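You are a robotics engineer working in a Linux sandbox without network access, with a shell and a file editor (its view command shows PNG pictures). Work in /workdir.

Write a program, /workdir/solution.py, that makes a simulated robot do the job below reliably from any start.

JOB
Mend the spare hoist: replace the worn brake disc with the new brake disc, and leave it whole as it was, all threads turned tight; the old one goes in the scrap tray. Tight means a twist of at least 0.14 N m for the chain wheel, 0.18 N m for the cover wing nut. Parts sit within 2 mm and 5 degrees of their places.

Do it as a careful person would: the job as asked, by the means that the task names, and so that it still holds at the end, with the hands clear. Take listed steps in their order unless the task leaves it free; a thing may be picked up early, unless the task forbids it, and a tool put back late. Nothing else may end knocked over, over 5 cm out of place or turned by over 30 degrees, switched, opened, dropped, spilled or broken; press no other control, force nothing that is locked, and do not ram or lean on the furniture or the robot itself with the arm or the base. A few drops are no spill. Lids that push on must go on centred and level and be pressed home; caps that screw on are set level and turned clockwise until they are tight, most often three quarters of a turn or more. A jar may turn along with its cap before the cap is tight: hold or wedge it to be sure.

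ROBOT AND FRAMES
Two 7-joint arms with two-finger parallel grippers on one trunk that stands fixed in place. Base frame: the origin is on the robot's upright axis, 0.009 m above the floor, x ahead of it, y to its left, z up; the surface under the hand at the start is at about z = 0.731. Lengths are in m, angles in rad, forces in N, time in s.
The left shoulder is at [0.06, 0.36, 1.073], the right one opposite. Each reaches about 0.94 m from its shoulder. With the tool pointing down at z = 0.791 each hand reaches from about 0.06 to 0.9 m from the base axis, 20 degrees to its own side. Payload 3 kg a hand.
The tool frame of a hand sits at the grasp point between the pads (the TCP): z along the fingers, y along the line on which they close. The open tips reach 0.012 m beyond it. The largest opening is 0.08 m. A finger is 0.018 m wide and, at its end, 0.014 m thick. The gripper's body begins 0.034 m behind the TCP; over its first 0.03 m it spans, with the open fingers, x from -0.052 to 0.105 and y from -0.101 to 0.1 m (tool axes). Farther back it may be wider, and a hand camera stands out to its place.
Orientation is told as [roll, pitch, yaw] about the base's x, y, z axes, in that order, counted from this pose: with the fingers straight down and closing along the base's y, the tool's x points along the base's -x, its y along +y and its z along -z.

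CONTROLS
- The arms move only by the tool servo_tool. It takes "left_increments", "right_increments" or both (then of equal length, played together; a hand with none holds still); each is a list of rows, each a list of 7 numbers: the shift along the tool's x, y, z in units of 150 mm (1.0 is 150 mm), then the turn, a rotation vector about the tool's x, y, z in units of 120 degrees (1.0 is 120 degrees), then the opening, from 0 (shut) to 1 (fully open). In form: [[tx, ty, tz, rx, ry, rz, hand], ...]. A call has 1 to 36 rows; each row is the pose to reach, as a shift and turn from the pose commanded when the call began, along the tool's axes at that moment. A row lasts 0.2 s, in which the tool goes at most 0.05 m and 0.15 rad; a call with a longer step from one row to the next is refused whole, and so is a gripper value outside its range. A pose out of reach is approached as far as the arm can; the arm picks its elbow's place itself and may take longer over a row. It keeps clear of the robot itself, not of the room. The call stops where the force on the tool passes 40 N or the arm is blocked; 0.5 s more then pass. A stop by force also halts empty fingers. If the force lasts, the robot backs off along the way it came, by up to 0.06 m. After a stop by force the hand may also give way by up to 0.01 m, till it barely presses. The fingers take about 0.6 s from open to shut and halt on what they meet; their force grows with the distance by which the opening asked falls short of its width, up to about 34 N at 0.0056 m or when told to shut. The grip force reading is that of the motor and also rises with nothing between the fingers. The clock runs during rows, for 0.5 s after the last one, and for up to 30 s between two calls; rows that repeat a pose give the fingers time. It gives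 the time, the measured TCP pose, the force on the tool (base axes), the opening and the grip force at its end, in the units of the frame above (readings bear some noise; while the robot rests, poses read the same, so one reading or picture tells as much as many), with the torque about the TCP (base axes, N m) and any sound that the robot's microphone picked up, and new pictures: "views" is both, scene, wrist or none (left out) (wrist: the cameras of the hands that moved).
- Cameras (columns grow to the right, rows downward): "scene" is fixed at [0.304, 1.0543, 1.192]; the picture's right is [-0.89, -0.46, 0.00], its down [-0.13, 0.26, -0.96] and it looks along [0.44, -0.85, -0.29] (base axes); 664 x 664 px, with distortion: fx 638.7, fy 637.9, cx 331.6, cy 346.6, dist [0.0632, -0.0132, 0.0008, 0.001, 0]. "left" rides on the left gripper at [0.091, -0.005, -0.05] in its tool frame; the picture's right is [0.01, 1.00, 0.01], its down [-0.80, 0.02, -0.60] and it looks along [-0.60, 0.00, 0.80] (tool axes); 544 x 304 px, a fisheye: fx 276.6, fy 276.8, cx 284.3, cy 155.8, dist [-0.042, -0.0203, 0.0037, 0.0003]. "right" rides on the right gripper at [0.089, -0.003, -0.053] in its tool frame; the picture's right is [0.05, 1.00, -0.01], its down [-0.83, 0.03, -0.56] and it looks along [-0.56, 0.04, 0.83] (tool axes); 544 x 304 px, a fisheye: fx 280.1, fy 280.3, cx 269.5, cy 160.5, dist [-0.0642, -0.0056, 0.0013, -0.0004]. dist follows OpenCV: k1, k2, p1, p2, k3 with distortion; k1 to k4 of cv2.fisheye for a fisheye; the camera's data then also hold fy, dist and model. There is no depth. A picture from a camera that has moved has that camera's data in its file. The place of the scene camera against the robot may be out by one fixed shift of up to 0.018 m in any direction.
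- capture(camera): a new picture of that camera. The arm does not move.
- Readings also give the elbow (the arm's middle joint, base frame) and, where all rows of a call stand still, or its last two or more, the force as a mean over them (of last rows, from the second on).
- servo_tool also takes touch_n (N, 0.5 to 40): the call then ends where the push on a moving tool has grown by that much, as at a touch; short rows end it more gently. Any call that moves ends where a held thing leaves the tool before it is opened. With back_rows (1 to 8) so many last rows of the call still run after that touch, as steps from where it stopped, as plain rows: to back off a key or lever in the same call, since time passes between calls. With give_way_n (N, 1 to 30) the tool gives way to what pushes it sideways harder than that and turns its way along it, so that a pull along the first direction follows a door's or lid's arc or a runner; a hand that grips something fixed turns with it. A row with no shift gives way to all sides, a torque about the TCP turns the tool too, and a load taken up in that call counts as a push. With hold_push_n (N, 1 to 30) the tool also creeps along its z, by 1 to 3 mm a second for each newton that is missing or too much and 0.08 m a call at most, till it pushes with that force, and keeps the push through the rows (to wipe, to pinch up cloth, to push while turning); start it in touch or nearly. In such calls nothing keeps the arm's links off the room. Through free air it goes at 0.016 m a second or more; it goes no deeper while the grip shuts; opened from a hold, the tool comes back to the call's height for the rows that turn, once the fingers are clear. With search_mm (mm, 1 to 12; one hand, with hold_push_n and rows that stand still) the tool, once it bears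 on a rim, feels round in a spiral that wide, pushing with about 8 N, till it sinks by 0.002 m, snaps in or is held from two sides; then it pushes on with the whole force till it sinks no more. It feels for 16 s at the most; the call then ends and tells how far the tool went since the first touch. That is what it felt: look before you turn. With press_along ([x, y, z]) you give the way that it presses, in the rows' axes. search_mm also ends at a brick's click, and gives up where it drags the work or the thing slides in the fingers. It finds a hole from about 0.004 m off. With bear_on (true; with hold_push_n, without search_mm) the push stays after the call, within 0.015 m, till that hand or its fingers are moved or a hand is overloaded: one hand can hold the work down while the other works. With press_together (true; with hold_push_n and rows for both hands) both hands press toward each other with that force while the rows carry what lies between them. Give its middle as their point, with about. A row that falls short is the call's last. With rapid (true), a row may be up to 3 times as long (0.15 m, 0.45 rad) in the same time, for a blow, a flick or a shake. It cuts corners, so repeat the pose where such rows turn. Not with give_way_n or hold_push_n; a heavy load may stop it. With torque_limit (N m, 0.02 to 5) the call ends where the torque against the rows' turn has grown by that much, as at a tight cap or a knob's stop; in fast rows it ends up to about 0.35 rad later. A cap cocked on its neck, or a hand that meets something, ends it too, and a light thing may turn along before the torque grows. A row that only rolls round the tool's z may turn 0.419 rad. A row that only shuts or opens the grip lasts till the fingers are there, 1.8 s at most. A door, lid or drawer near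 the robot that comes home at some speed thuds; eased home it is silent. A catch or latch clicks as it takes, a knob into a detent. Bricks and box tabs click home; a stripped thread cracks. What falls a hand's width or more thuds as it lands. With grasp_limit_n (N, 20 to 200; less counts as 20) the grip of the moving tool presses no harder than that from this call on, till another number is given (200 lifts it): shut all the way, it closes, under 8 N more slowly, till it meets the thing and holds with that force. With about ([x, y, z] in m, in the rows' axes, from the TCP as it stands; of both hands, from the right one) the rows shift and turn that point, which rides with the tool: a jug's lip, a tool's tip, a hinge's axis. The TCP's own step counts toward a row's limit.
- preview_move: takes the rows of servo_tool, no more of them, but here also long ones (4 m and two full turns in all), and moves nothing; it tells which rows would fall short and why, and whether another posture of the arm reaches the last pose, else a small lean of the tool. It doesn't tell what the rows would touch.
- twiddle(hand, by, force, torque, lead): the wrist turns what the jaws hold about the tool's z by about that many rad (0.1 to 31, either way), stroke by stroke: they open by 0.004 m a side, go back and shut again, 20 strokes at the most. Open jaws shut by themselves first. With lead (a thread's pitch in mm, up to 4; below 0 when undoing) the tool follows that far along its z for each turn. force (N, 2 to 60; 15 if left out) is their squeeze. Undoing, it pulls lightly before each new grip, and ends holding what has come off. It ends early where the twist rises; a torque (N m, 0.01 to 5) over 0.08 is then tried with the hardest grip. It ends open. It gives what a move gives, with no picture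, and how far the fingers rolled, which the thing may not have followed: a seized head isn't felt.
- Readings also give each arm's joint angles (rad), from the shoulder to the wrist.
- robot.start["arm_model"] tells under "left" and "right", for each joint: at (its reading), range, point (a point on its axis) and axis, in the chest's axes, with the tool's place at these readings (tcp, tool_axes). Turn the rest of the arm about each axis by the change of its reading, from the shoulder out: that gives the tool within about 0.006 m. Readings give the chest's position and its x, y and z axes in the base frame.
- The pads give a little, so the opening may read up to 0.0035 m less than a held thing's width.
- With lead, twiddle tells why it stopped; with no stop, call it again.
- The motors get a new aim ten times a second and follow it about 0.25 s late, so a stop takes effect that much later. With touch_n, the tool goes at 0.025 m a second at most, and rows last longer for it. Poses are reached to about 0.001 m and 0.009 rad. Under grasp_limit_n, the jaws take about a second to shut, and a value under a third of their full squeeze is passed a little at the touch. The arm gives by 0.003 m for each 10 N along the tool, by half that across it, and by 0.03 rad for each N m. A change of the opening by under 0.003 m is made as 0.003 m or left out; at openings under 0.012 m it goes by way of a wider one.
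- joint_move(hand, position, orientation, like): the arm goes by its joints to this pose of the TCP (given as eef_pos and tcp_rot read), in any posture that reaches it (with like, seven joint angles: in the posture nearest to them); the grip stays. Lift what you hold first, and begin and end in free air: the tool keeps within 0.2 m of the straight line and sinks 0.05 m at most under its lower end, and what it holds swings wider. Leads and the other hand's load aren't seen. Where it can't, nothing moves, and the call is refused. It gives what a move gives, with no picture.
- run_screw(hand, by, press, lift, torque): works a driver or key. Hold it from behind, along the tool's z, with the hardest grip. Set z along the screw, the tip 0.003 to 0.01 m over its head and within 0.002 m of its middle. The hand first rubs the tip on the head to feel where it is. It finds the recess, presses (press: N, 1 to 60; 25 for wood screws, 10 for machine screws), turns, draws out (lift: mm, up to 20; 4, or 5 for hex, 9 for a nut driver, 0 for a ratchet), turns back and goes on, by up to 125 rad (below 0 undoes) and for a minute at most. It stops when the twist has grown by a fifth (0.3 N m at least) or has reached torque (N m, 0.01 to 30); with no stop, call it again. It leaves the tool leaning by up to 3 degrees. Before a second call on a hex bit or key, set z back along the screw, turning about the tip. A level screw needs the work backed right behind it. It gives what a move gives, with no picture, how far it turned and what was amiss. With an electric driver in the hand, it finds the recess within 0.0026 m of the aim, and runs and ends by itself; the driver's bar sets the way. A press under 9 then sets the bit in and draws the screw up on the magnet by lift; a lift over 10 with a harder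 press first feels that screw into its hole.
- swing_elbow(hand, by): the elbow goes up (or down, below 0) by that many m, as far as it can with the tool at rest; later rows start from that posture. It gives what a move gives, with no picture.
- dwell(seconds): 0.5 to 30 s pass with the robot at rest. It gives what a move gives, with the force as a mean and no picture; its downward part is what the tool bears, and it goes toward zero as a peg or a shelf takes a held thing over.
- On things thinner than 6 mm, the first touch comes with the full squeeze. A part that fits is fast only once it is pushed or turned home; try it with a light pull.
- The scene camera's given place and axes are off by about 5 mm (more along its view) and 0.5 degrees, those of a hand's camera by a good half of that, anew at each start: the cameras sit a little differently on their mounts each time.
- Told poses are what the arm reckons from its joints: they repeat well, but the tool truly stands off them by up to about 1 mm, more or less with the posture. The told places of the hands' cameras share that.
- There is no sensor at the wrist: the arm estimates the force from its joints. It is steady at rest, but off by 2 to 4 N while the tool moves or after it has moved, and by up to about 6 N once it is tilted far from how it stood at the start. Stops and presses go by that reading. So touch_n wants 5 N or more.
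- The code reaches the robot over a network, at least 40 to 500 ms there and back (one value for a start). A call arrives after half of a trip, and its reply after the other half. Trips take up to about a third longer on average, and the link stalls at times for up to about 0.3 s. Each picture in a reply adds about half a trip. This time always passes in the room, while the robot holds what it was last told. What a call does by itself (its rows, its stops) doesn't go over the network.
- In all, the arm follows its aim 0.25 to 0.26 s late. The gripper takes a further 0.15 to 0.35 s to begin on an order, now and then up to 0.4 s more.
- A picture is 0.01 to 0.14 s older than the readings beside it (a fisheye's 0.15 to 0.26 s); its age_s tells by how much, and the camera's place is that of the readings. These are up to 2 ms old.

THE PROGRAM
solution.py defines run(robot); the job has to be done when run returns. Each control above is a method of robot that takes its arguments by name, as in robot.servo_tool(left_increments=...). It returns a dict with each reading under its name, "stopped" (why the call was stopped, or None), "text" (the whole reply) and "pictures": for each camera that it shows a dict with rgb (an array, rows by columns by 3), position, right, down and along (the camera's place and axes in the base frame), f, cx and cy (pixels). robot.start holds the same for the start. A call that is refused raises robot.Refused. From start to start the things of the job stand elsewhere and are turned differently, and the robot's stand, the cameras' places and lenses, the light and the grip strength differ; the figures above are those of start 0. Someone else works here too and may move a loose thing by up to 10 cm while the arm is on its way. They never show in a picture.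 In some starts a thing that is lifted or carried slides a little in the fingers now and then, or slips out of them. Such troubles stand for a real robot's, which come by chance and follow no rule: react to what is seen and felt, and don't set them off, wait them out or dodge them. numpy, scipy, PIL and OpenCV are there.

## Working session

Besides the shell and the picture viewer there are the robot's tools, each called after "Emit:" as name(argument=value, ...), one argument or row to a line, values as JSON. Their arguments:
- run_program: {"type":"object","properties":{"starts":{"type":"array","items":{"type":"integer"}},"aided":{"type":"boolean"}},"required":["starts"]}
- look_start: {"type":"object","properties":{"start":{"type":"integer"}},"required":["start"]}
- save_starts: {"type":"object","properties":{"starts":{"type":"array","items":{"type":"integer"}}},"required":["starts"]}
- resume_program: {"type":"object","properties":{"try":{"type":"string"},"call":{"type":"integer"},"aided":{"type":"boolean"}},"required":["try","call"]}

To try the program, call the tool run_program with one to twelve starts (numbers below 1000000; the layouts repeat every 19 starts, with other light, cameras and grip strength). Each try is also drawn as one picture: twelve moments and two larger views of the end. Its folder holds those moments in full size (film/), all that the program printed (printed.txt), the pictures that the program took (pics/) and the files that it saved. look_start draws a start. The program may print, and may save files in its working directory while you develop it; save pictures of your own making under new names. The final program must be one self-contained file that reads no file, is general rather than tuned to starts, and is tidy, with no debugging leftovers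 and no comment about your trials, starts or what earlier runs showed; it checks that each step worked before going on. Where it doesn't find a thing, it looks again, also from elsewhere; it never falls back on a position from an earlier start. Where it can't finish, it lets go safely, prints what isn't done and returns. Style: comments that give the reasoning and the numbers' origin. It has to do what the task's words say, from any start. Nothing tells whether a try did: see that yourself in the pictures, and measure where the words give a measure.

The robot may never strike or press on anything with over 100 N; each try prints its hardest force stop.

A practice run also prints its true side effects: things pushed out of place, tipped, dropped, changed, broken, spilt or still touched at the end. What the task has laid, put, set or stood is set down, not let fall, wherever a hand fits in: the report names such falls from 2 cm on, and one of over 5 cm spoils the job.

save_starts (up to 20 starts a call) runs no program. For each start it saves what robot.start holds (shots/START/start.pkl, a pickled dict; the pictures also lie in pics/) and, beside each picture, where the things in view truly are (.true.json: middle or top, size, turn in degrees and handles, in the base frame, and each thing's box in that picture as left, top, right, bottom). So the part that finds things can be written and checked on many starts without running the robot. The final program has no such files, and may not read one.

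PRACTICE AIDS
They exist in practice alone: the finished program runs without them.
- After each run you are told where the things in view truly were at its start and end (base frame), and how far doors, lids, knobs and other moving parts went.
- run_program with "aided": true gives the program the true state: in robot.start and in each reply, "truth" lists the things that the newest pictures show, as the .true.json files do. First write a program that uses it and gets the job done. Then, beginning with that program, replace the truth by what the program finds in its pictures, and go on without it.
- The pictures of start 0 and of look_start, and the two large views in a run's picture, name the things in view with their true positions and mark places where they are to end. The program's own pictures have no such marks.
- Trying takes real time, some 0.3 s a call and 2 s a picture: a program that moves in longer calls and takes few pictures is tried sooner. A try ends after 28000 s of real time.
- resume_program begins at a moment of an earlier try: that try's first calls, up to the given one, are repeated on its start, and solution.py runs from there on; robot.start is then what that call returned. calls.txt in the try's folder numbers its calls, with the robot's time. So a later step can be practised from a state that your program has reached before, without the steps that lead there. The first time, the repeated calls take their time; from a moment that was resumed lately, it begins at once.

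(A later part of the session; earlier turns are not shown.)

View /workdir/pics/m.png

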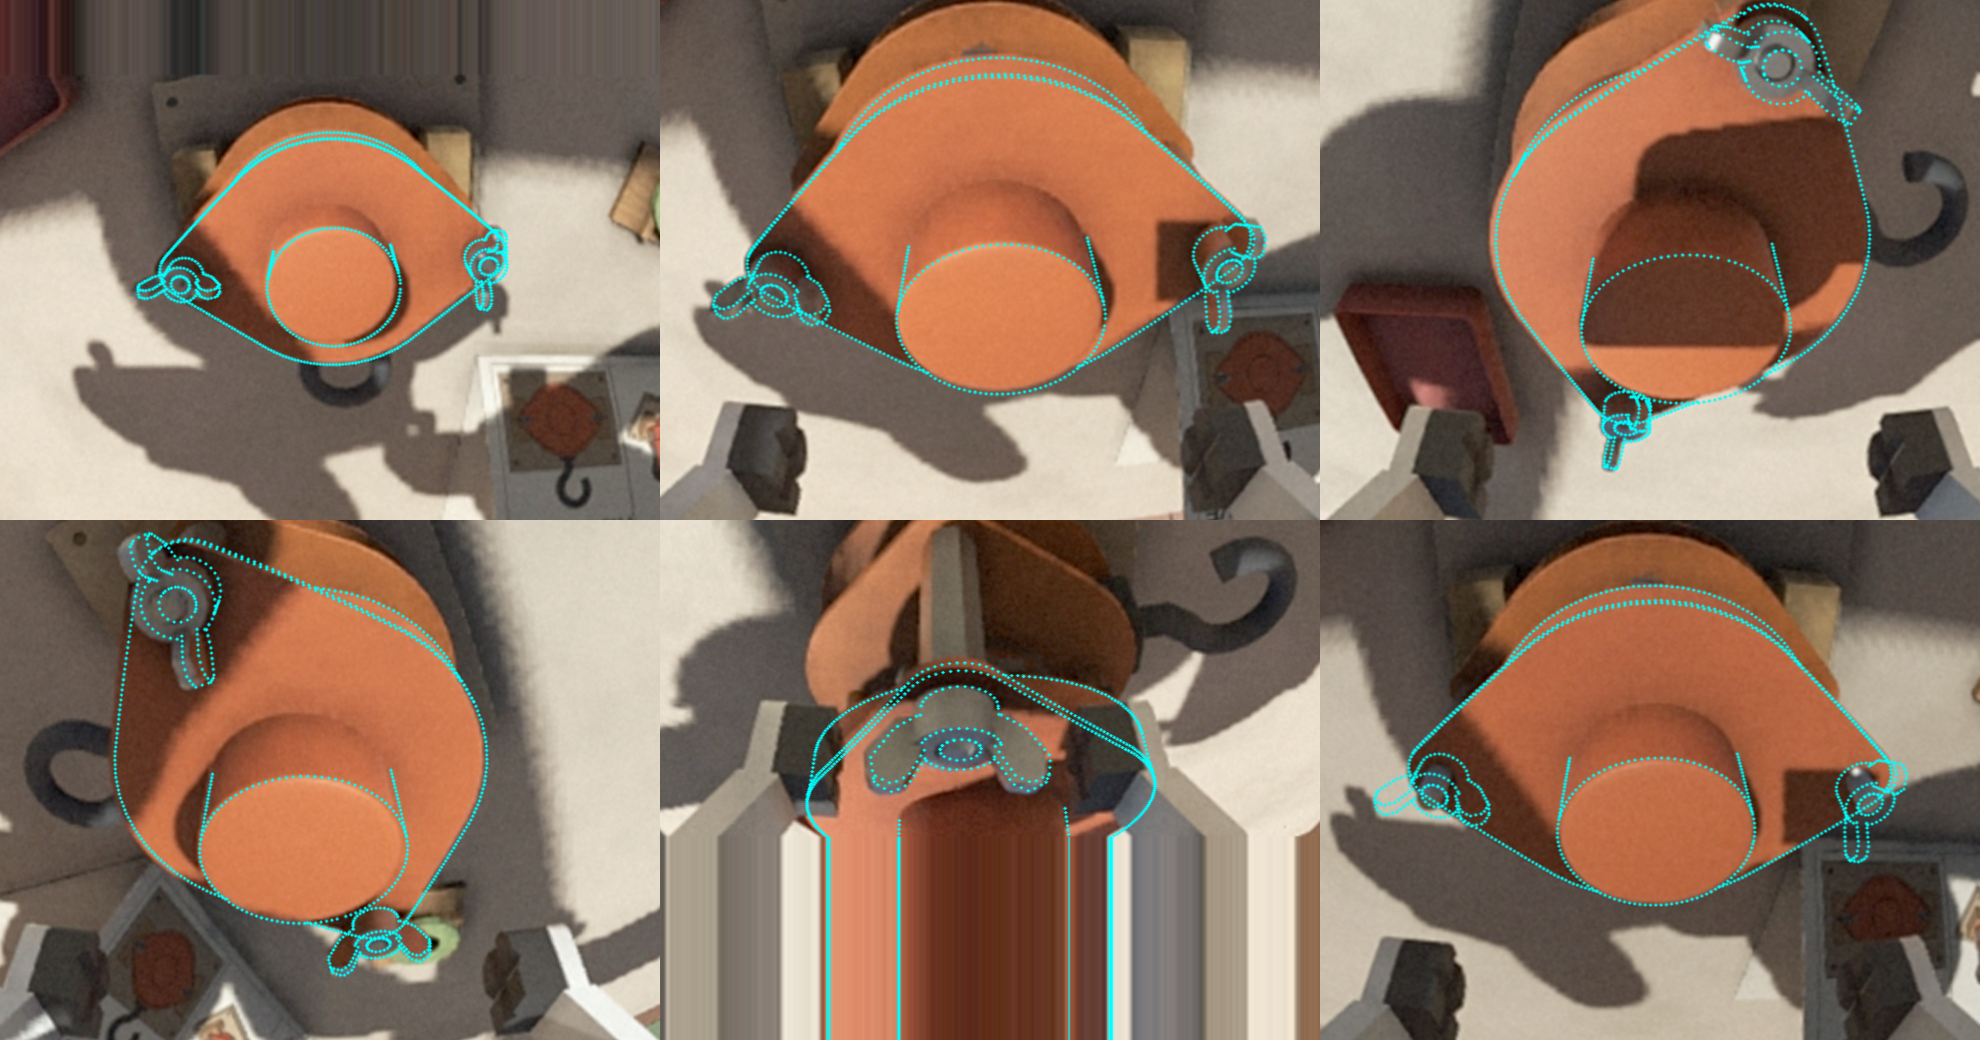

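```bash
cd /workdir; ls; ls dev src runs; cat src/b_vision.py; cat dev/base.py; cat dev/v0.py; cat dev/m1.py; cat truth.py
```

```text
dev
pics
runs
shots
solution.py
src
start0
truth.py
dev:
base.py
cam0.py
e1.py
m1.py
mont.py
v0.py

runs:
002_start0
003_start0
004_start0
005_start0
006_start0
007_start0
008_start0
010_start0
011_start0

src:
b_vision.py
# --------------------------------------------------------------------------
# Pictures and shapes
# --------------------------------------------------------------------------

class View:
    """One picture, its camera, and the maps that the finders work on."""

    def __init__(self, picture, mount=np.zeros(6)):
        self.picture = picture
        self.remount(mount)
        rgb = cv2.GaussianBlur(picture["rgb"].astype(np.float32), (0, 0), 0.8)
        # Logarithms make a contrast count the same in sun and in shade; the
        # offset keeps the grain of the darkest pixels from counting as one.
        self.log = np.log(rgb + 10.0)
        across, down = (cv2.Sobel(self.log, cv2.CV_32F, i, 1 - i, scale=1 / 8) for i in (1, 0))
        self.slopes = np.dstack([(a * b).mean(2) for a, b in
                                 ((across, across), (across, down), (down, down))])

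    def remount(self, mount):
        """Correct the told camera pose by a shift and a turn in the camera's own axes."""
        told = np.array([self.picture[k] for k in ("right", "down", "along")]).T
        self.eye = np.array(self.picture["position"]) + told @ mount[:3]
        self.axes = told @ Rotation.from_rotvec(mount[3:]).as_matrix()

    def project(self, points):
        """Pixels of base-frame points; what lies outside the lens's field lands off the picture."""
        x, y, z = np.moveaxis((points - self.eye) @ self.axes, -1, 0)
        p, k = self.picture, self.picture["dist"]
        radius = np.hypot(x, y) + 1e-9
        angle = np.arctan2(radius, z)
        if p["model"] == "fisheye":
            a2 = angle * angle
            gain = angle * (1 + a2 * (k[0] + a2 * (k[1] + a2 * (k[2] + a2 * k[3])))) / radius
        else:  # The scene camera only gives rough places, so its tangential terms are left out.
            z = np.maximum(z, 1e-3)
            r2 = (radius / z) ** 2
            gain = (1 + r2 * (k[0] + r2 * k[1])) / z
        pixels = np.stack([p["cx"] + p["f"] * x * gain, p["cy"] + p["fy"] * y * gain], -1)
        pixels[angle > 1.0] = -100.0  # The fisheyes' pictures turn black beyond this angle.
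        return pixels

    def inside(self, pixels, margin=2):
        rows, columns = self.log.shape[:2]
        return ((pixels >= margin) & (pixels < [columns - margin, rows - margin])).all(-1)

    @staticmethod
    def sample(image, pixels):
        """Values of a map at a two-dimensional array of pixels; zero off the picture."""
        return cv2.remap(image, pixels.astype(np.float32), None, cv2.INTER_LINEAR)

    def edge_pixels(self, points, tangents):
        """Pixels of points on edges, and the edges' unit normals in the picture."""
        pixels = self.project(points)
        run = self.project(points + 1e-4 * tangents) - pixels
        run /= np.linalg.norm(run, axis=-1, keepdims=True) + 1e-12
        return pixels, run[..., ::-1] * [1, -1]


def circle(radius, x=0.0, sides=48):
    angles = np.arange(sides) * 2 * np.pi / sides
    return np.stack([x + radius * np.cos(angles), radius * np.sin(angles)], 1)


class Prism:
    """The convex hull of a flat outline, drawn out from `low` to `high` along the third axis."""

    def __init__(self, outline, low, high, axes=np.eye(3)):
        outline = np.array(outline)[ConvexHull(outline).vertices]
        n = len(outline)
        lower, upper = (np.c_[outline, np.full(n, z)] @ axes.T for z in (low, high))
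        following = np.roll(np.arange(n), -1)
        walls = np.cross(lower[following] - lower, axes[:, 2])
        walls /= np.linalg.norm(walls, axis=1, keepdims=True)
        self.normals = np.vstack([walls, -axes[:, 2], axes[:, 2]])
        self.offsets = np.r_[(walls * lower).sum(1), -low, high]
        self.starts = np.vstack([lower, upper, lower[following]])
        self.ends = np.vstack([lower[following], upper[following], upper[following]])
        self.faces = np.c_[np.tile(np.arange(n), 3), np.r_[[n] * n, [n + 1] * n, following]]

    def edges(self, eye, spacing):
        """Points and directions along the outline and the sharp creases seen from `eye`."""
        facing = (self.normals @ eye > self.offsets)[self.faces]
        sharp = (self.normals[self.faces[:, 0]] * self.normals[self.faces[:, 1]]).sum(1) < 0.5
        drawn = (facing[:, 0] != facing[:, 1]) | (facing[:, 0] & sharp)
        starts, runs = self.starts[drawn], (self.ends - self.starts)[drawn]
        lengths = np.linalg.norm(runs, axis=1)
        reached = np.r_[0, np.cumsum(lengths)]
        marks = np.arange(spacing / 2, reached[-1], spacing)
        which = np.searchsorted(reached, marks) - 1
        tangents = runs[which] / lengths[which, None]
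        return starts[which] + tangents * (marks - reached[which])[:, None], tangents

    def hides(self, points, eye):
        """Whether the sight lines from these points to `eye` pass through the prism."""
        outside = points @ self.normals.T - self.offsets + 2e-4
        rate = (eye - points) @ self.normals.T + 1e-12
        crossing = -outside / rate
        enter = np.where(rate < 0, crossing, 0).max(1)
        leave = np.where(rate > 0, crossing, 1).min(1)
        return np.maximum(enter, 0) < leave


def visible_edges(shape, eye, spacing):
    """Edge points and directions of a list of prisms, in its own frame, as seen from `eye`."""
    points, tangents = map(np.vstack, zip(*(prism.edges(eye, spacing) for prism in shape)))
    seen = ~np.any([prism.hides(points, eye) for prism in shape], 0)
    return points[seen], tangents[seen]
import numpy as np, cv2, json, pickle, time
from scipy.spatial.transform import Rotation as Rot
DOWN=np.diag([-1.,1.,-1.])
def Rz(a): return Rot.from_euler('z',a).as_matrix()
def down(yaw): return Rz(yaw)@DOWN
def brief(r,h):
    return 't=%.1f stop=%.40s pos=%s rot=%s F=%s T=%s w=%s ff=%s'%(r['clock'],r['stopped'],r[h+'_eef_pos'],r[h+'_tcp_rot'],r[h+'_force'],r[h+'_ft_torque'],r[h+'_grip_width'],r[h+'_finger_force'])
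def extra(r):
    return [l.replace(" joints allow a turn about the tool's z of",'') for l in r['text'].split('\n') if not l.startswith(('stopped in','left_','right_','chest','clock'))]
class Arm:
    def __init__(s,robot,h):
        s.robot=robot; s.h=h; s.take(robot.start); s.grip=1.0 if robot.start[h+'_finger_force']<5 else 0.
        if s.grip: s.grip=min(1,s.w/0.08)
    def take(s,r,tag=None):
        h=s.h; s.r=r
        s.p=np.array(r[h+'_eef_pos']); s.R=Rot.from_euler('xyz',r[h+'_tcp_rot']).as_matrix()@DOWN
        s.yaw=r[h+'_tcp_rot'][2]
        s.F=np.array(r[h+'_force']); s.w=r[h+'_grip_width']
        if tag: print(tag,brief(r,h),extra(r))
        return r
    def rows(s,rows,tag=None,**k):
        return s.take(s.robot.servo_tool(**{s.h+'_increments':[[float(x) for x in r] for r in rows]},**k),tag)
    def go(s,p=None,R=None,w=None,step=0.04,rstep=0.14,tag=None,hold=0,**k):
        p=s.p if p is None else np.array(p,float); R=s.R if R is None else R
        if w is not None: s.grip=w/0.08
        d=s.R.T@(p-s.p); v=Rot.from_matrix(s.R.T@R).as_rotvec()
        n=int(max(1,np.ceil(np.linalg.norm(d)/step),np.ceil(np.linalg.norm(v)/rstep)))
        assert n+hold<=36,n
        rows=[list(d*i/n/0.15)+list(v*i/n/np.radians(120))+[s.grip] for i in list(range(1,n+1))+[n]*hold]
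        return s.rows(rows,tag,**k)
    def rel(s,d=(0,0,0),yaw=0,**k):
        return s.go(s.p+d,Rz(yaw)@s.R,**k)
    def fine(s,p,R,**k):
        s.go(p,R,**k); return s.go(p,R,**k)
    def jaws(s,w,**k):
        return s.go(w=w,**k)
    def pic(s):
        r=s.robot.capture(camera=s.h); return r
    def tw(s,tag='tw',**k):
        return s.take(s.robot.twiddle(hand=s.h,**k),tag)
def things(r):
    t=r['truth']
    if isinstance(t,dict): t=t['things']
    return t
def find(r,n): return [o for o in things(r) if o['name']==n]
def tt(r,*names):
    print('   T:',[(o['name'],o['centre'],o['yaw'],o['tilt'],o['foot_top_z']) for o in things(r) if any(n in o['name'] for n in names)])
def unscrew(L,wopen,pitch,n=20,stroke=np.pi,pull=0.003,name='nut'):
    for k in range(n):
        L.rows([[0,0,0,0,0,0,0]])
        r=L.rows([[0,0,-pitch*stroke/2/np.pi*i/8/0.15,0,0,-stroke*i/8/np.radians(120),0] for i in list(range(1,9))+[8]])
        z=L.p[2]
        r=L.rows([[0,0,-pull/0.15,0,0,0,0]]*2,'pull'); tt(r,name)
        L.grip=0
        if L.p[2]-z>pull*0.6: return True
        L.rows([[0,0,pull/0.15,0,0,0,0]]*2+[[0,0,pull/0.15,0,0,0,wopen/0.08]]+[[0,0,pull/0.15,0,0,stroke*i/8/np.radians(120),wopen/0.08] for i in list(range(1,9))+[8]])
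def tilted(yaw,t): return down(yaw)@Rot.from_euler('y',t).as_matrix()
import numpy as np, cv2, json, glob, sys
from PIL import Image
from scipy.spatial import ConvexHull
from scipy.spatial.transform import Rotation
from scipy.optimize import least_squares
exec(open('/workdir/src/b_vision.py').read())
def about_z(a): return Rotation.from_euler('z',a).as_matrix()
def load(f):
    p=json.load(open(f.replace('.png','.json'))); p['rgb']=np.array(Image.open(f).convert('RGB')); return p
def overlay(v,items,sc=3,crop=None,gamma=0.7):
    im=(255*(v.picture['rgb']/255.)**gamma).astype(np.uint8)
    im=cv2.resize(im,None,fx=sc,fy=sc,interpolation=cv2.INTER_CUBIC); al=[]
    for shape,pos,R,s in items:
        P,T=visible_edges(shape,R.T@(v.eye-pos)/s,0.0015)
        px=v.project(pos+s*P@R.T); al.append(px)
        for q in px: cv2.circle(im,tuple(np.round(((q+0.5)*sc-0.5)*8).astype(int)),8,(0,255,255),-1,cv2.LINE_AA,3)
    if crop:
        c=np.median(np.vstack(al),0)*sc; w,h=crop
        im=cv2.getRectSubPix(im,(w,h),(float(c[0]),float(c[1])))
    return im
def grid(ims,cols,name='/workdir/pics/m.png'):
    ims=list(ims)
    while len(ims)%cols: ims.append(ims[0]*0)
    Image.fromarray(np.vstack([np.hstack(ims[i:i+cols]) for i in range(0,len(ims),cols)])).save(name)
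exec(open('/workdir/dev/v0.py').read())
def cover(R=0.0525,r=0.0115,e=0.0635,Rd=0.025,zp=0.0167,Rs=0.0522):
    return [Prism(np.vstack([circle(R),circle(r,e),circle(r,-e)]),zp-0.002,zp),Prism(circle(Rs),0,zp-0.001),Prism(circle(Rd),zp-0.001,0.0435)]
UP=np.array([[1,0,0],[0,0,-1],[0,1,0]],float)
wing=np.array([(0.006,0.001),(0.013,0.006),(0.0172,0.013),(0.0165,0.017),(0.013,0.0188),(0.010,0.017),(0.006,0.009)])
nut=[Prism(circle(0.008),0,0.01),Prism(circle(0.004),0.0099,0.01),Prism(wing,-0.0018,0.0018,UP),Prism(wing*[-1,1],-0.0018,0.0018,UP)]
fs=['002_start0/pics/002','002_start0/pics/006','002_start0/pics/008','002_start0/pics/011','003_start0/pics/021','005_start0/pics/181']
ims=[]
for f in fs:
    v=View(load('/workdir/runs/'+f+'_left.png'))
    ims.append(overlay(v,[(cover(),np.array([0.732,0.1333,0.8463]),about_z(np.radians(-84.7)),0.98),(nut,np.array([0.7263,0.1955,0.864]),about_z(np.radians(176)),0.98),(nut,np.array([0.738,0.0715,0.863]),about_z(np.radians(-91)),0.98)],sc=2,crop=(660,520)))
grid(ims,3)
import json,pickle
def truth(s):
    seen={}
    for c in ['scene','left','right']:
        t=json.load(open(f'/workdir/shots/{s}/pics/000_{c}.true.json'))['things']
        for o in t:
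            o={k:v for k,v in o.items() if 'box' not in k}
            seen[json.dumps(o)]=o
    d={}
    for o in seen.values(): d.setdefault(o['name'],[]).append(o)
    return d
if __name__=='__main__':
  for s in map(int,__import__("sys").argv[1:]):
    d=truth(s); st=pickle.load(open(f'shots/{s}/start.pkl','rb'))
    g=lambda n:(d[n][0].get('centre') or d[n][0].get('top'),d[n][0]['yaw']) if n in d else None
    print(s,'cover',g('hoist cover'),d['hoist cover'][0]['size'],'new',g('new brake disc'),'tray',g('hoist scrap'),'L',st['left_eef_pos'],'R',st['right_eef_pos'], [k for k in d if k not in ('hoist cover','new brake disc','hoist scrap','scrap tray','ratchet','chain wheel','cover wing nut','worn brake disc','bronze backing ring')])
    print('     ',[(k,d[k][0]['foot_top_z']) for k in ('bronze backing ring','ratchet','worn brake disc','chain wheel') if k in d])
```

View /workdir/start0/pics/000_scene.png

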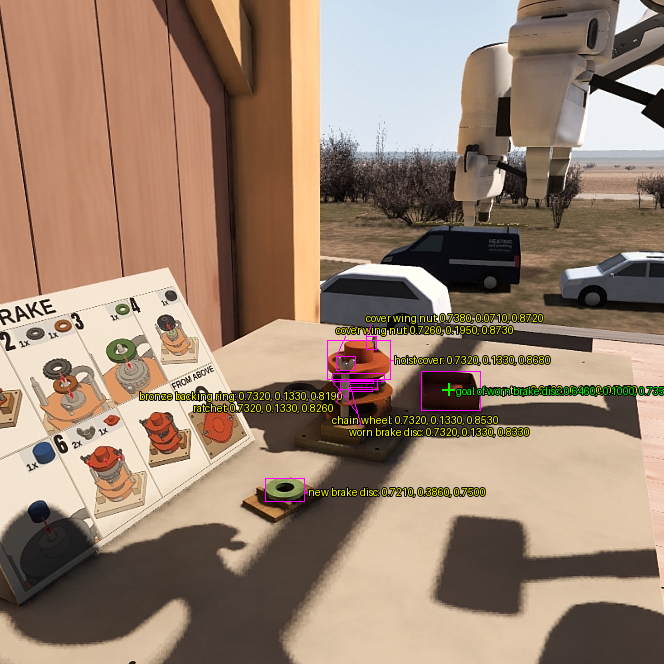

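```bash
cd /workdir; python3 truth.py 0 1 2 3 4 5 6 7 8 9 10 11 12 13 14 15 16 17 18 | cut -c1-230; ls runs/*/pics | head -120; cat dev/mont.py; cat dev/e1.py
```

```text
0 cover ([0.732, 0.133, 0.868], -85.0) [0.147, 0.103, 0.043] new ([0.721, 0.386, 0.75], 64.0) tray ([0.646, -0.1, 0.735], -69.0) L [0.4248, 0.3487, 1.1582] R [0.6271, -0.1498, 1.0741] []
      [('bronze backing ring', [0.816, 0.822]), ('ratchet', [0.822, 0.83]), ('worn brake disc', [0.83, 0.836]), ('chain wheel', [0.836, 0.87])]
1 cover ([0.733, 0.042, 0.876], -93.0) [0.145, 0.101, 0.042] new ([0.585, 0.236, 0.762], -125.0) tray ([0.671, -0.317, 0.745], -48.0) L [0.4749, 0.238, 1.115] R [0.6053, -0.209, 1.0815] ['disc rest']
      [('bronze backing ring', [0.825, 0.831]), ('ratchet', [0.831, 0.839]), ('chain wheel', [0.845, 0.878])]
2 cover ([0.704, 0.059, 0.869], -89.0) [0.146, 0.102, 0.042] new ([0.734, 0.224, 0.752], -74.0) tray ([0.594, -0.226, 0.737], -107.0) L [0.4868, 0.2984, 1.1501] R [0.5959, -0.2091, 1.157] []
      [('bronze backing ring', [0.818, 0.823]), ('ratchet', [0.823, 0.832]), ('worn brake disc', [0.832, 0.837]), ('chain wheel', [0.838, 0.87])]
3 cover ([0.727, -0.095, 0.877], -94.0) [0.145, 0.102, 0.042] new ([0.703, 0.089, 0.761], 80.0) tray ([0.85, -0.327, 0.747], -98.0) L [0.5407, 0.1585, 1.151] R [0.4968, -0.3563, 1.1274] ['disc rest']
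      [('bronze backing ring', [0.827, 0.832]), ('ratchet', [0.832, 0.841]), ('worn brake disc', [0.841, 0.846]), ('chain wheel', [0.847, 0.879])]
4 cover ([0.761, 0.042, 0.875], -83.0) [0.146, 0.102, 0.042] new ([0.618, 0.25, 0.76], 134.0) tray ([0.698, -0.167, 0.743], -127.0) L [0.5708, 0.3504, 1.097] R [0.5124, -0.1884, 1.1358] ['disc rest']
      [('bronze backing ring', [0.824, 0.83]), ('ratchet', [0.83, 0.838]), ('worn brake disc', [0.838, 0.844]), ('chain wheel', [0.844, 0.877])]
5 cover ([0.747, -0.075, 0.877], -96.0) [0.146, 0.102, 0.042] new ([0.848, 0.182, 0.76], 49.0) tray ([0.795, -0.31, 0.746], -94.0) L [0.5598, 0.1948, 1.1653] R [0.4569, -0.2929, 1.0908] []
      [('bronze backing ring', [0.826, 0.832]), ('ratchet', [0.832, 0.84]), ('chain wheel', [0.846, 0.879])]
6 cover ([0.707, -0.065, 0.877], -95.0) [0.156, 0.109, 0.045] new ([0.604, 0.172, 0.753], 56.0) tray ([0.68, -0.359, 0.736], -73.0) L [0.6104, 0.1637, 1.1571] R [0.533, -0.2783, 1.1436] ['disc rest']
      [('bronze backing ring', [0.822, 0.828]), ('ratchet', [0.828, 0.837]), ('worn brake disc', [0.837, 0.843]), ('chain wheel', [0.844, 0.879])]
7 cover ([0.655, 0.084, 0.877], -92.0) [0.147, 0.103, 0.042] new ([0.529, 0.291, 0.761], 62.0) tray ([0.674, -0.287, 0.745], -101.0) L [0.4976, 0.2227, 1.1128] R [0.5235, -0.2114, 1.0839] ['disc rest']
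      [('bronze backing ring', [0.826, 0.832]), ('ratchet', [0.832, 0.84]), ('worn brake disc', [0.84, 0.846]), ('chain wheel', [0.846, 0.879])]
8 cover ([0.704, 0.124, 0.869], -88.0) [0.146, 0.102, 0.042] new ([0.543, 0.299, 0.753], 75.0) tray ([0.588, -0.172, 0.737], -87.0) L [0.5107, 0.3344, 1.1426] R [0.6336, -0.1684, 1.109] ['disc rest']
      [('bronze backing ring', [0.818, 0.824]), ('ratchet', [0.824, 0.832]), ('worn brake disc', [0.832, 0.838]), ('chain wheel', [0.838, 0.871])]
9 cover ([0.692, 0.134, 0.867], -89.0) [0.146, 0.102, 0.042] new ([0.567, 0.267, 0.751], 71.0) tray ([0.626, -0.168, 0.735], -67.0) L [0.5111, 0.2948, 1.0742] R [0.5134, -0.1402, 1.1545] ['disc rest']
      [('bronze backing ring', [0.816, 0.821]), ('ratchet', [0.821, 0.83]), ('chain wheel', [0.836, 0.869])]
10 cover ([0.656, 0.036, 0.893], -86.0) [0.155, 0.109, 0.045] new ([0.585, 0.251, 0.767], -128.0) tray ([0.702, -0.219, 0.752], -76.0) L [0.5879, 0.3318, 1.1219] R [0.5678, -0.1697, 1.1659] ['disc rest']
      [('bronze backing ring', [0.838, 0.844]), ('ratchet', [0.844, 0.853]), ('worn brake disc', [0.853, 0.859]), ('chain wheel', [0.86, 0.895])]
11 cover ([0.653, -0.028, 0.88], -92.0) [0.147, 0.103, 0.043] new ([0.609, 0.228, 0.763], 86.0) tray ([0.562, -0.351, 0.747], -128.0) L [0.484, 0.201, 1.1701] R [0.5272, -0.2108, 1.1071] ['disc rest']
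      [('bronze backing ring', [0.829, 0.834]), ('ratchet', [0.834, 0.843]), ('worn brake disc', [0.843, 0.848]), ('chain wheel', [0.849, 0.882])]
12 cover ([0.764, 0.063, 0.881], -96.0) [0.145, 0.102, 0.042] new ([0.625, 0.246, 0.765], 81.0) tray ([0.642, -0.199, 0.75], -147.0) L [0.6155, 0.2685, 1.1502] R [0.5796, -0.2046, 1.0973] ['disc rest']
      [('bronze backing ring', [0.83, 0.835]), ('ratchet', [0.835, 0.844]), ('worn brake disc', [0.844, 0.849]), ('chain wheel', [0.85, 0.882])]
13 cover ([0.672, 0.095, 0.876], -88.0) [0.149, 0.104, 0.043] new ([0.582, 0.256, 0.757], 76.0) tray ([0.68, -0.164, 0.742], -64.0) L [0.4922, 0.2501, 1.0816] R [0.571, -0.2115, 1.0888] ['disc rest']
      [('bronze backing ring', [0.824, 0.83]), ('ratchet', [0.83, 0.839]), ('chain wheel', [0.845, 0.878])]
14 cover ([0.728, 0.088, 0.891], -97.0) [0.155, 0.108, 0.045] new ([0.798, 0.233, 0.767], -127.0) tray ([0.757, -0.297, 0.751], -143.0) L [0.6124, 0.2651, 1.092] R [0.6054, -0.2685, 1.179] ['disc rest']
      [('bronze backing ring', [0.836, 0.842]), ('ratchet', [0.842, 0.851]), ('worn brake disc', [0.851, 0.857]), ('chain wheel', [0.858, 0.893])]
15 cover ([0.693, -0.058, 0.881], -92.0) [0.156, 0.109, 0.045] new ([0.575, 0.196, 0.758], 45.0) tray ([0.822, -0.346, 0.741], -85.0) L [0.6294, 0.2514, 1.1126] R [0.4927, -0.3043, 1.0804] ['disc rest']
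      [('bronze backing ring', [0.827, 0.833]), ('ratchet', [0.833, 0.842]), ('worn brake disc', [0.842, 0.848]), ('chain wheel', [0.848, 0.883])]
16 cover ([0.657, 0.061, 0.869], -86.0) [0.144, 0.101, 0.042] new ([0.501, 0.25, 0.755], 105.0) tray ([0.753, -0.321, 0.739], -85.0) L [0.5541, 0.3327, 1.0859] R [0.4883, -0.1589, 1.1004] ['disc rest', 'hoist leaflet']
      [('bronze backing ring', [0.818, 0.824]), ('ratchet', [0.824, 0.832]), ('chain wheel', [0.838, 0.871])]
17 cover ([0.724, -0.003, 0.879], -97.0) [0.15, 0.105, 0.043] new ([0.725, 0.228, 0.759], -88.0) tray ([0.806, -0.294, 0.744], -98.0) L [0.5225, 0.2017, 1.1186] R [0.4857, -0.1739, 1.0978] ['disc rest']
      [('bronze backing ring', [0.827, 0.832]), ('ratchet', [0.832, 0.841]), ('worn brake disc', [0.841, 0.847]), ('chain wheel', [0.847, 0.881])]
18 cover ([0.663, 0.099, 0.886], -85.0) [0.15, 0.105, 0.043] new ([0.63, 0.339, 0.767], -105.0) tray ([0.798, -0.158, 0.751], -91.0) L [0.5942, 0.3636, 1.0845] R [0.6595, -0.1618, 1.1766] ['disc rest', 'hoist leaflet']
      [('bronze backing ring', [0.833, 0.839]), ('ratchet', [0.839, 0.848]), ('worn brake disc', [0.848, 0.853]), ('chain wheel', [0.854, 0.888])]
runs/002_start0/pics:
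000_left.json
000_left.png
000_right.json
000_right.png
000_scene.json
000_scene.png
002_left.json
002_left.png
006_left.json
006_left.png
008_left.json
008_left.png
011_left.json
011_left.png
014_left.json
014_left.png
017_left.json
017_left.png
019_left.json
019_left.png
022_left.json
022_left.png
024_left.json
024_left.png

runs/003_start0/pics:
000_left.json
000_left.png
000_right.json
000_right.png
000_scene.json
000_scene.png
019_left.json
019_left.png
021_left.json
021_left.png
024_left.json
024_left.png
033_left.json
033_left.png
038_left.json
038_left.png

runs/004_start0/pics:
039_left.json
039_left.png
087_left.json
087_left.png
089_left.json
089_left.png

runs/005_start0/pics:
091_left.json
091_left.png
097_left.json
097_left.png
101_left.json
101_left.png
105_left.json
105_left.png
174_left.json
174_left.png
177_left.json
177_left.png
181_left.json
181_left.png
184_left.json
184_left.png
186_left.json
186_left.png
188_left.json
188_left.png
195_left.json
195_left.png
198_left.json
198_left.png
200_left.json
200_left.png
203_left.json
203_left.png
205_scene.json
205_scene.png

runs/006_start0/pics:
209_left.json
209_left.png
221_left.json
221_left.png
229_left.json
229_left.png
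232_left.json
232_left.png
236_left.json
236_left.png
276_left.json
276_left.png
278_left.json
278_left.png
285_left.json
285_left.png
289_left.json
289_left.png
291_left.json
291_left.png
293_left.json
293_left.png
295_left.json
295_left.png
296_scene.json
296_scene.png

runs/007_start0/pics:
297_left.json
297_left.png
301_left.json
301_left.png
302_scene.json
302_scene.png
304_left.json
import sys
from PIL import Image, ImageDraw
# usage: mont.py cols scale files...
cols=int(sys.argv[1]); sc=float(sys.argv[2]); fs=sys.argv[3:]
ims=[]
for f in fs:
    crop=None
    if '@' in f: f,c=f.split('@'); crop=tuple(map(int,c.split(',')))
    im=Image.open(f).convert('RGB')
    if crop: im=im.crop(crop)
    im=im.resize((int(im.width*sc),int(im.height*sc)),Image.BICUBIC)
    ImageDraw.Draw(im).text((3,3),f[-40:],fill=(255,255,0)); ims.append(im)
w=max(i.width for i in ims); h=max(i.height for i in ims)
W=Image.new('RGB',(w*cols,h*((len(ims)+cols-1)//cols)))
for k,i in enumerate(ims): W.paste(i,((k%cols)*w,(k//cols)*h))
W.save('/workdir/pics/m.png')
U=np.radians(120)
def screw(L,wopen,pitch,n,name,lim,pre=0.002,quiet=0):
    stroke=np.pi
    for k in range(n):
        r=L.rows([[0,0,(pre+pitch/2*i/12)/0.15,0,0,stroke*i/12/U,0] for i in list(range(0,13))]+[[0,0,pitch/2/0.15,0,0,stroke/U,0]]*2,'turn' if k>=quiet or k==0 else None,torque_limit=lim)
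        if k>=quiet or k==0: tt(r,name)
        pre=0
        if r['stopped']: print(k,r['stopped']); return
        L.rows([[0,0,0,0,0,0,wopen/0.08]]+[[0,0,0,0,0,-stroke*i/8/U,wopen/0.08] for i in list(range(1,9))+[8]]+[[0,0,0,0,0,-1.5,0]])
def run(robot):
    L=Arm(robot,'left')
    c=np.array([0.7319,0.1333])
    L.jaws(0.06); L.rel([0,0,0.08]); L.go([0.6,0.1,0.95],down(-1.5)); L.go([0.499,-0.001,0.95],down(0)); L.go([0.499,-0.001,0.81],down(0.03),hold=2)
    L.go([0.499,-0.001,0.769],down(0.03),hold=2); r=L.jaws(0,tag='shut'); L.pic(); tt(r,'wheel')
    L.go([0.499,-0.001,0.93],down(0)); L.go([*c,0.93],down(0),hold=2)
    r=L.rel([0,0,-0.06],touch_n=6,step=0.004,tag='touch'); tt(r,'wheel')
    screw(L,0.05,0.006,7,'wheel',0.25)
    for i in range(8):
        r=L.rows([[0,0,0,0,0,0.03/U,0]]*3,'more'); tt(r,'wheel')
    r=L.jaws(0.05,tag='open'); tt(r,'wheel','new'); L.rel([0,0,0.06]); L.go([0.551,0.089,0.93],down(0))
    L.go([0.551,0.089,0.78],down(0),hold=2);L.pic(); L.go([0.551,0.089,0.745],down(0),hold=2); r=L.jaws(0,tag='shut'); tt(r,'cap')
    L.go([0.551,0.089,0.92],down(0));L.go([*c,0.92],down(0),hold=2); r=L.go([*c,0.90],down(0),hold=2); tt(r,'cap')
    r=L.rel([0,0,-0.03],touch_n=5,step=0.002,tag='touch'); tt(r,'cap')
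    for i in range(6):
        r=L.rows([[0,0,0.003/0.15,0,0,0,0]]*2,'press'); tt(r,'cap')
    r=L.jaws(0.05,tag='open'); tt(r,'cap'); L.rel([0,0,0.08])
```

```bash
cd /workdir; python3 dev/m1.py; cat runs/008_start0/printed.txt | cut -c1-330 | tail -60
```

```text
L t=460.2 stop=None pos=[0.6008, 0.3504, 0.9813] rot=[-0.004, 0.576, -3.051] F=[0.2, -1.7, 0.9] T=[0.0, -0.05, 0.07] w=0.0799 ff=0.0 ['left: [1.047, -4.538]']
R t=466.5 stop=None pos=[0.6003, -0.1, 0.9802] rot=[0.002, 0.581, -3.056] F=[-0.2, 0.7, 2.0] T=[-0.13, -0.12, -0.09] w=0.08 ff=0.1 ['right: [5.585, -1.745]']
over t=469.0 stop=None pos=[0.7314, 0.1322, 0.9231] rot=[0.002, 0.574, -3.061] F=[0.2, -0.1, 2.0] T=[0.04, 0.13, -0.03] w=0.0359 ff=0.0 ['right: [4.887, -1.571]']
low t=472.7 stop=None pos=[0.732, 0.1331, 0.8638] rot=[0.0, 0.574, -3.054] F=[0.0, 1.2, 1.2] T=[-0.02, 0.0, -0.01] w=0.0359 ff=0.1 ['right: [4.887, -1.745]']
touch t=475.8 stop=stopped in row 11 (right hand): the forc pos=[0.7321, 0.1336, 0.8509] rot=[0.0, 0.578, -3.054] F=[1.2, 2.3, 0.8] T=[-0.16, 0.03, -0.13] w=0.0359 ff=0.1 ['right: [4.887, -1.745]']
[0.73276246 0.13365778 0.83702348]
open t=477.7 stop=None pos=[0.7309, 0.1325, 0.8539] rot=[-0.002, 0.578, -3.054] F=[-1.4, 0.4, -0.1] T=[-0.16, -0.16, -0.1] w=0.0579 ff=0.0 ['right: [4.887, -1.745]']
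touch t=479.8 stop=None pos=[0.7309, 0.1321, 0.8424] rot=[-0.002, 0.579, -3.054] F=[0.4, -0.2, 2.4] T=[0.07, -0.14, -0.05] w=0.0579 ff=0.1 ['right: [4.887, -1.745]']
[0.73156246 0.13215778 0.82852348]
shut t=482.9 stop=None pos=[0.7306, 0.1327, 0.8429] rot=[-0.001, 0.578, -3.053] F=[-0.5, 1.5, 1.9] T=[0.15, -0.02, -0.02] w=0.0519 ff=33.9 ['right: [4.887, -1.745]']
   T: [('ratchet', [0.732, 0.133, 0.826], -85.0, 0, [0.822, 0.83]), ('worn brake disc', [0.731, 0.132, 0.833], -84.0, 0, [0.83, 0.836])]
lift t=484.6 stop=None pos=[0.731, 0.1323, 0.8545] rot=[0.0, 0.578, -3.054] F=[2.2, 1.6, 0.6] T=[-0.13, 0.13, -0.12] w=0.0519 ff=34.1 ['right: [4.887, -1.745]']
   T: [('ratchet', [0.732, 0.133, 0.826], -85.0, 0, [0.822, 0.83]), ('worn brake disc', [0.732, 0.132, 0.845], -84.0, 0, [0.842, 0.848])]
lift t=486.3 stop=None pos=[0.7309, 0.1319, 0.9145] rot=[0.0, 0.578, -3.053] F=[0.5, -0.1, 1.9] T=[-0.1, 0.07, -0.09] w=0.0519 ff=33.6 ['right: [4.887, -1.571]']
   T: [('ratchet', [0.732, 0.133, 0.826], -85.0, 0, [0.822, 0.83]), ('worn brake disc', [0.732, 0.132, 0.905], -84.0, 0, [0.902, 0.908])]
tray t=495.3 stop=None pos=[0.6455, -0.0999, 0.7703] rot=[-0.002, 0.576, -3.053] F=[-1.0, 2.6, 3.0] T=[-0.3, -0.13, -0.22] w=0.0518 ff=33.8 ['right: [3.316, -3.84]']
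touch t=498.1 stop=stopped in row 9 (right hand): the force pos=[0.6457, -0.1005, 0.75] rot=[-0.002, 0.576, -3.053] F=[0.5, 0.4, 1.9] T=[0.01, 0.06, 0.02] w=0.0518 ff=33.9 ['right: [3.84, -3.84]']
   T: [('worn brake disc', [0.646, -0.101, 0.74], -84.0, 1, [0.737, 0.744]), ('scrap tray', [0.646, -0.1, 0.745], -69.0, 0, [0.731, 0.76])]
   T: [('worn brake disc', [0.646, -0.101, 0.738], -84.0, 0, [0.735, 0.741]), ('scrap tray', [0.646, -0.1, 0.745], -69.0, 0, [0.731, 0.76])]
over t=506.0 stop=None pos=[0.7194, 0.3857, 0.8132] rot=[-0.004, 0.578, -3.051] F=[2.5, 0.1, 1.6] T=[-0.18, 0.18, 0.04] w=0.0361 ff=0.0 ['left: [1.92, -6.283]']
touch t=509.7 stop=stopped in row 8 (left hand): the force  pos=[0.7208, 0.3854, 0.7693] rot=[0.005, 0.573, -3.056] F=[0.2, 1.4, 0.6] T=[-0.24, -0.06, 0.02] w=0.0361 ff=0.1 ['left: [2.269, -6.283]']
[0.72146246 0.38545778 0.75542348]
shut t=514.9 stop=None pos=[0.7198, 0.3857, 0.7647] rot=[-0.004, 0.569, -3.051] F=[0.7, 0.7, 1.7] T=[-0.22, 0.07, -0.03] w=0.0516 ff=34.1 ['left: [2.269, -6.283]']
   T: [('new brake disc', [0.721, 0.384, 0.75], 64.0, 0, [0.748, 0.753])]
[0.72046246 0.38575778 0.75082348]
   T: [('new brake disc', [0.731, 0.131, 0.909], 64.0, 0, [0.906, 0.912])]
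[0.73136246 0.13225778 0.90972348]
   T: [('new brake disc', [0.731, 0.132, 0.844], 64.0, 0, [0.841, 0.847])]
[0.73146246 0.13375778 0.84442348]
touch t=525.7 stop=stopped in row 8 (left hand): the force  pos=[0.7315, 0.1336, 0.8477] rot=[0.0, 0.576, -3.056] F=[1.0, -0.1, 1.5] T=[-0.28, 0.07, 0.1] w=0.0516 ff=34.0 ['left: [1.92, -5.411]']
[0.73216246 0.13365778 0.83382348]
   T: [('new brake disc', [0.732, 0.133, 0.833], 64.0, 0, [0.83, 0.836])]
```

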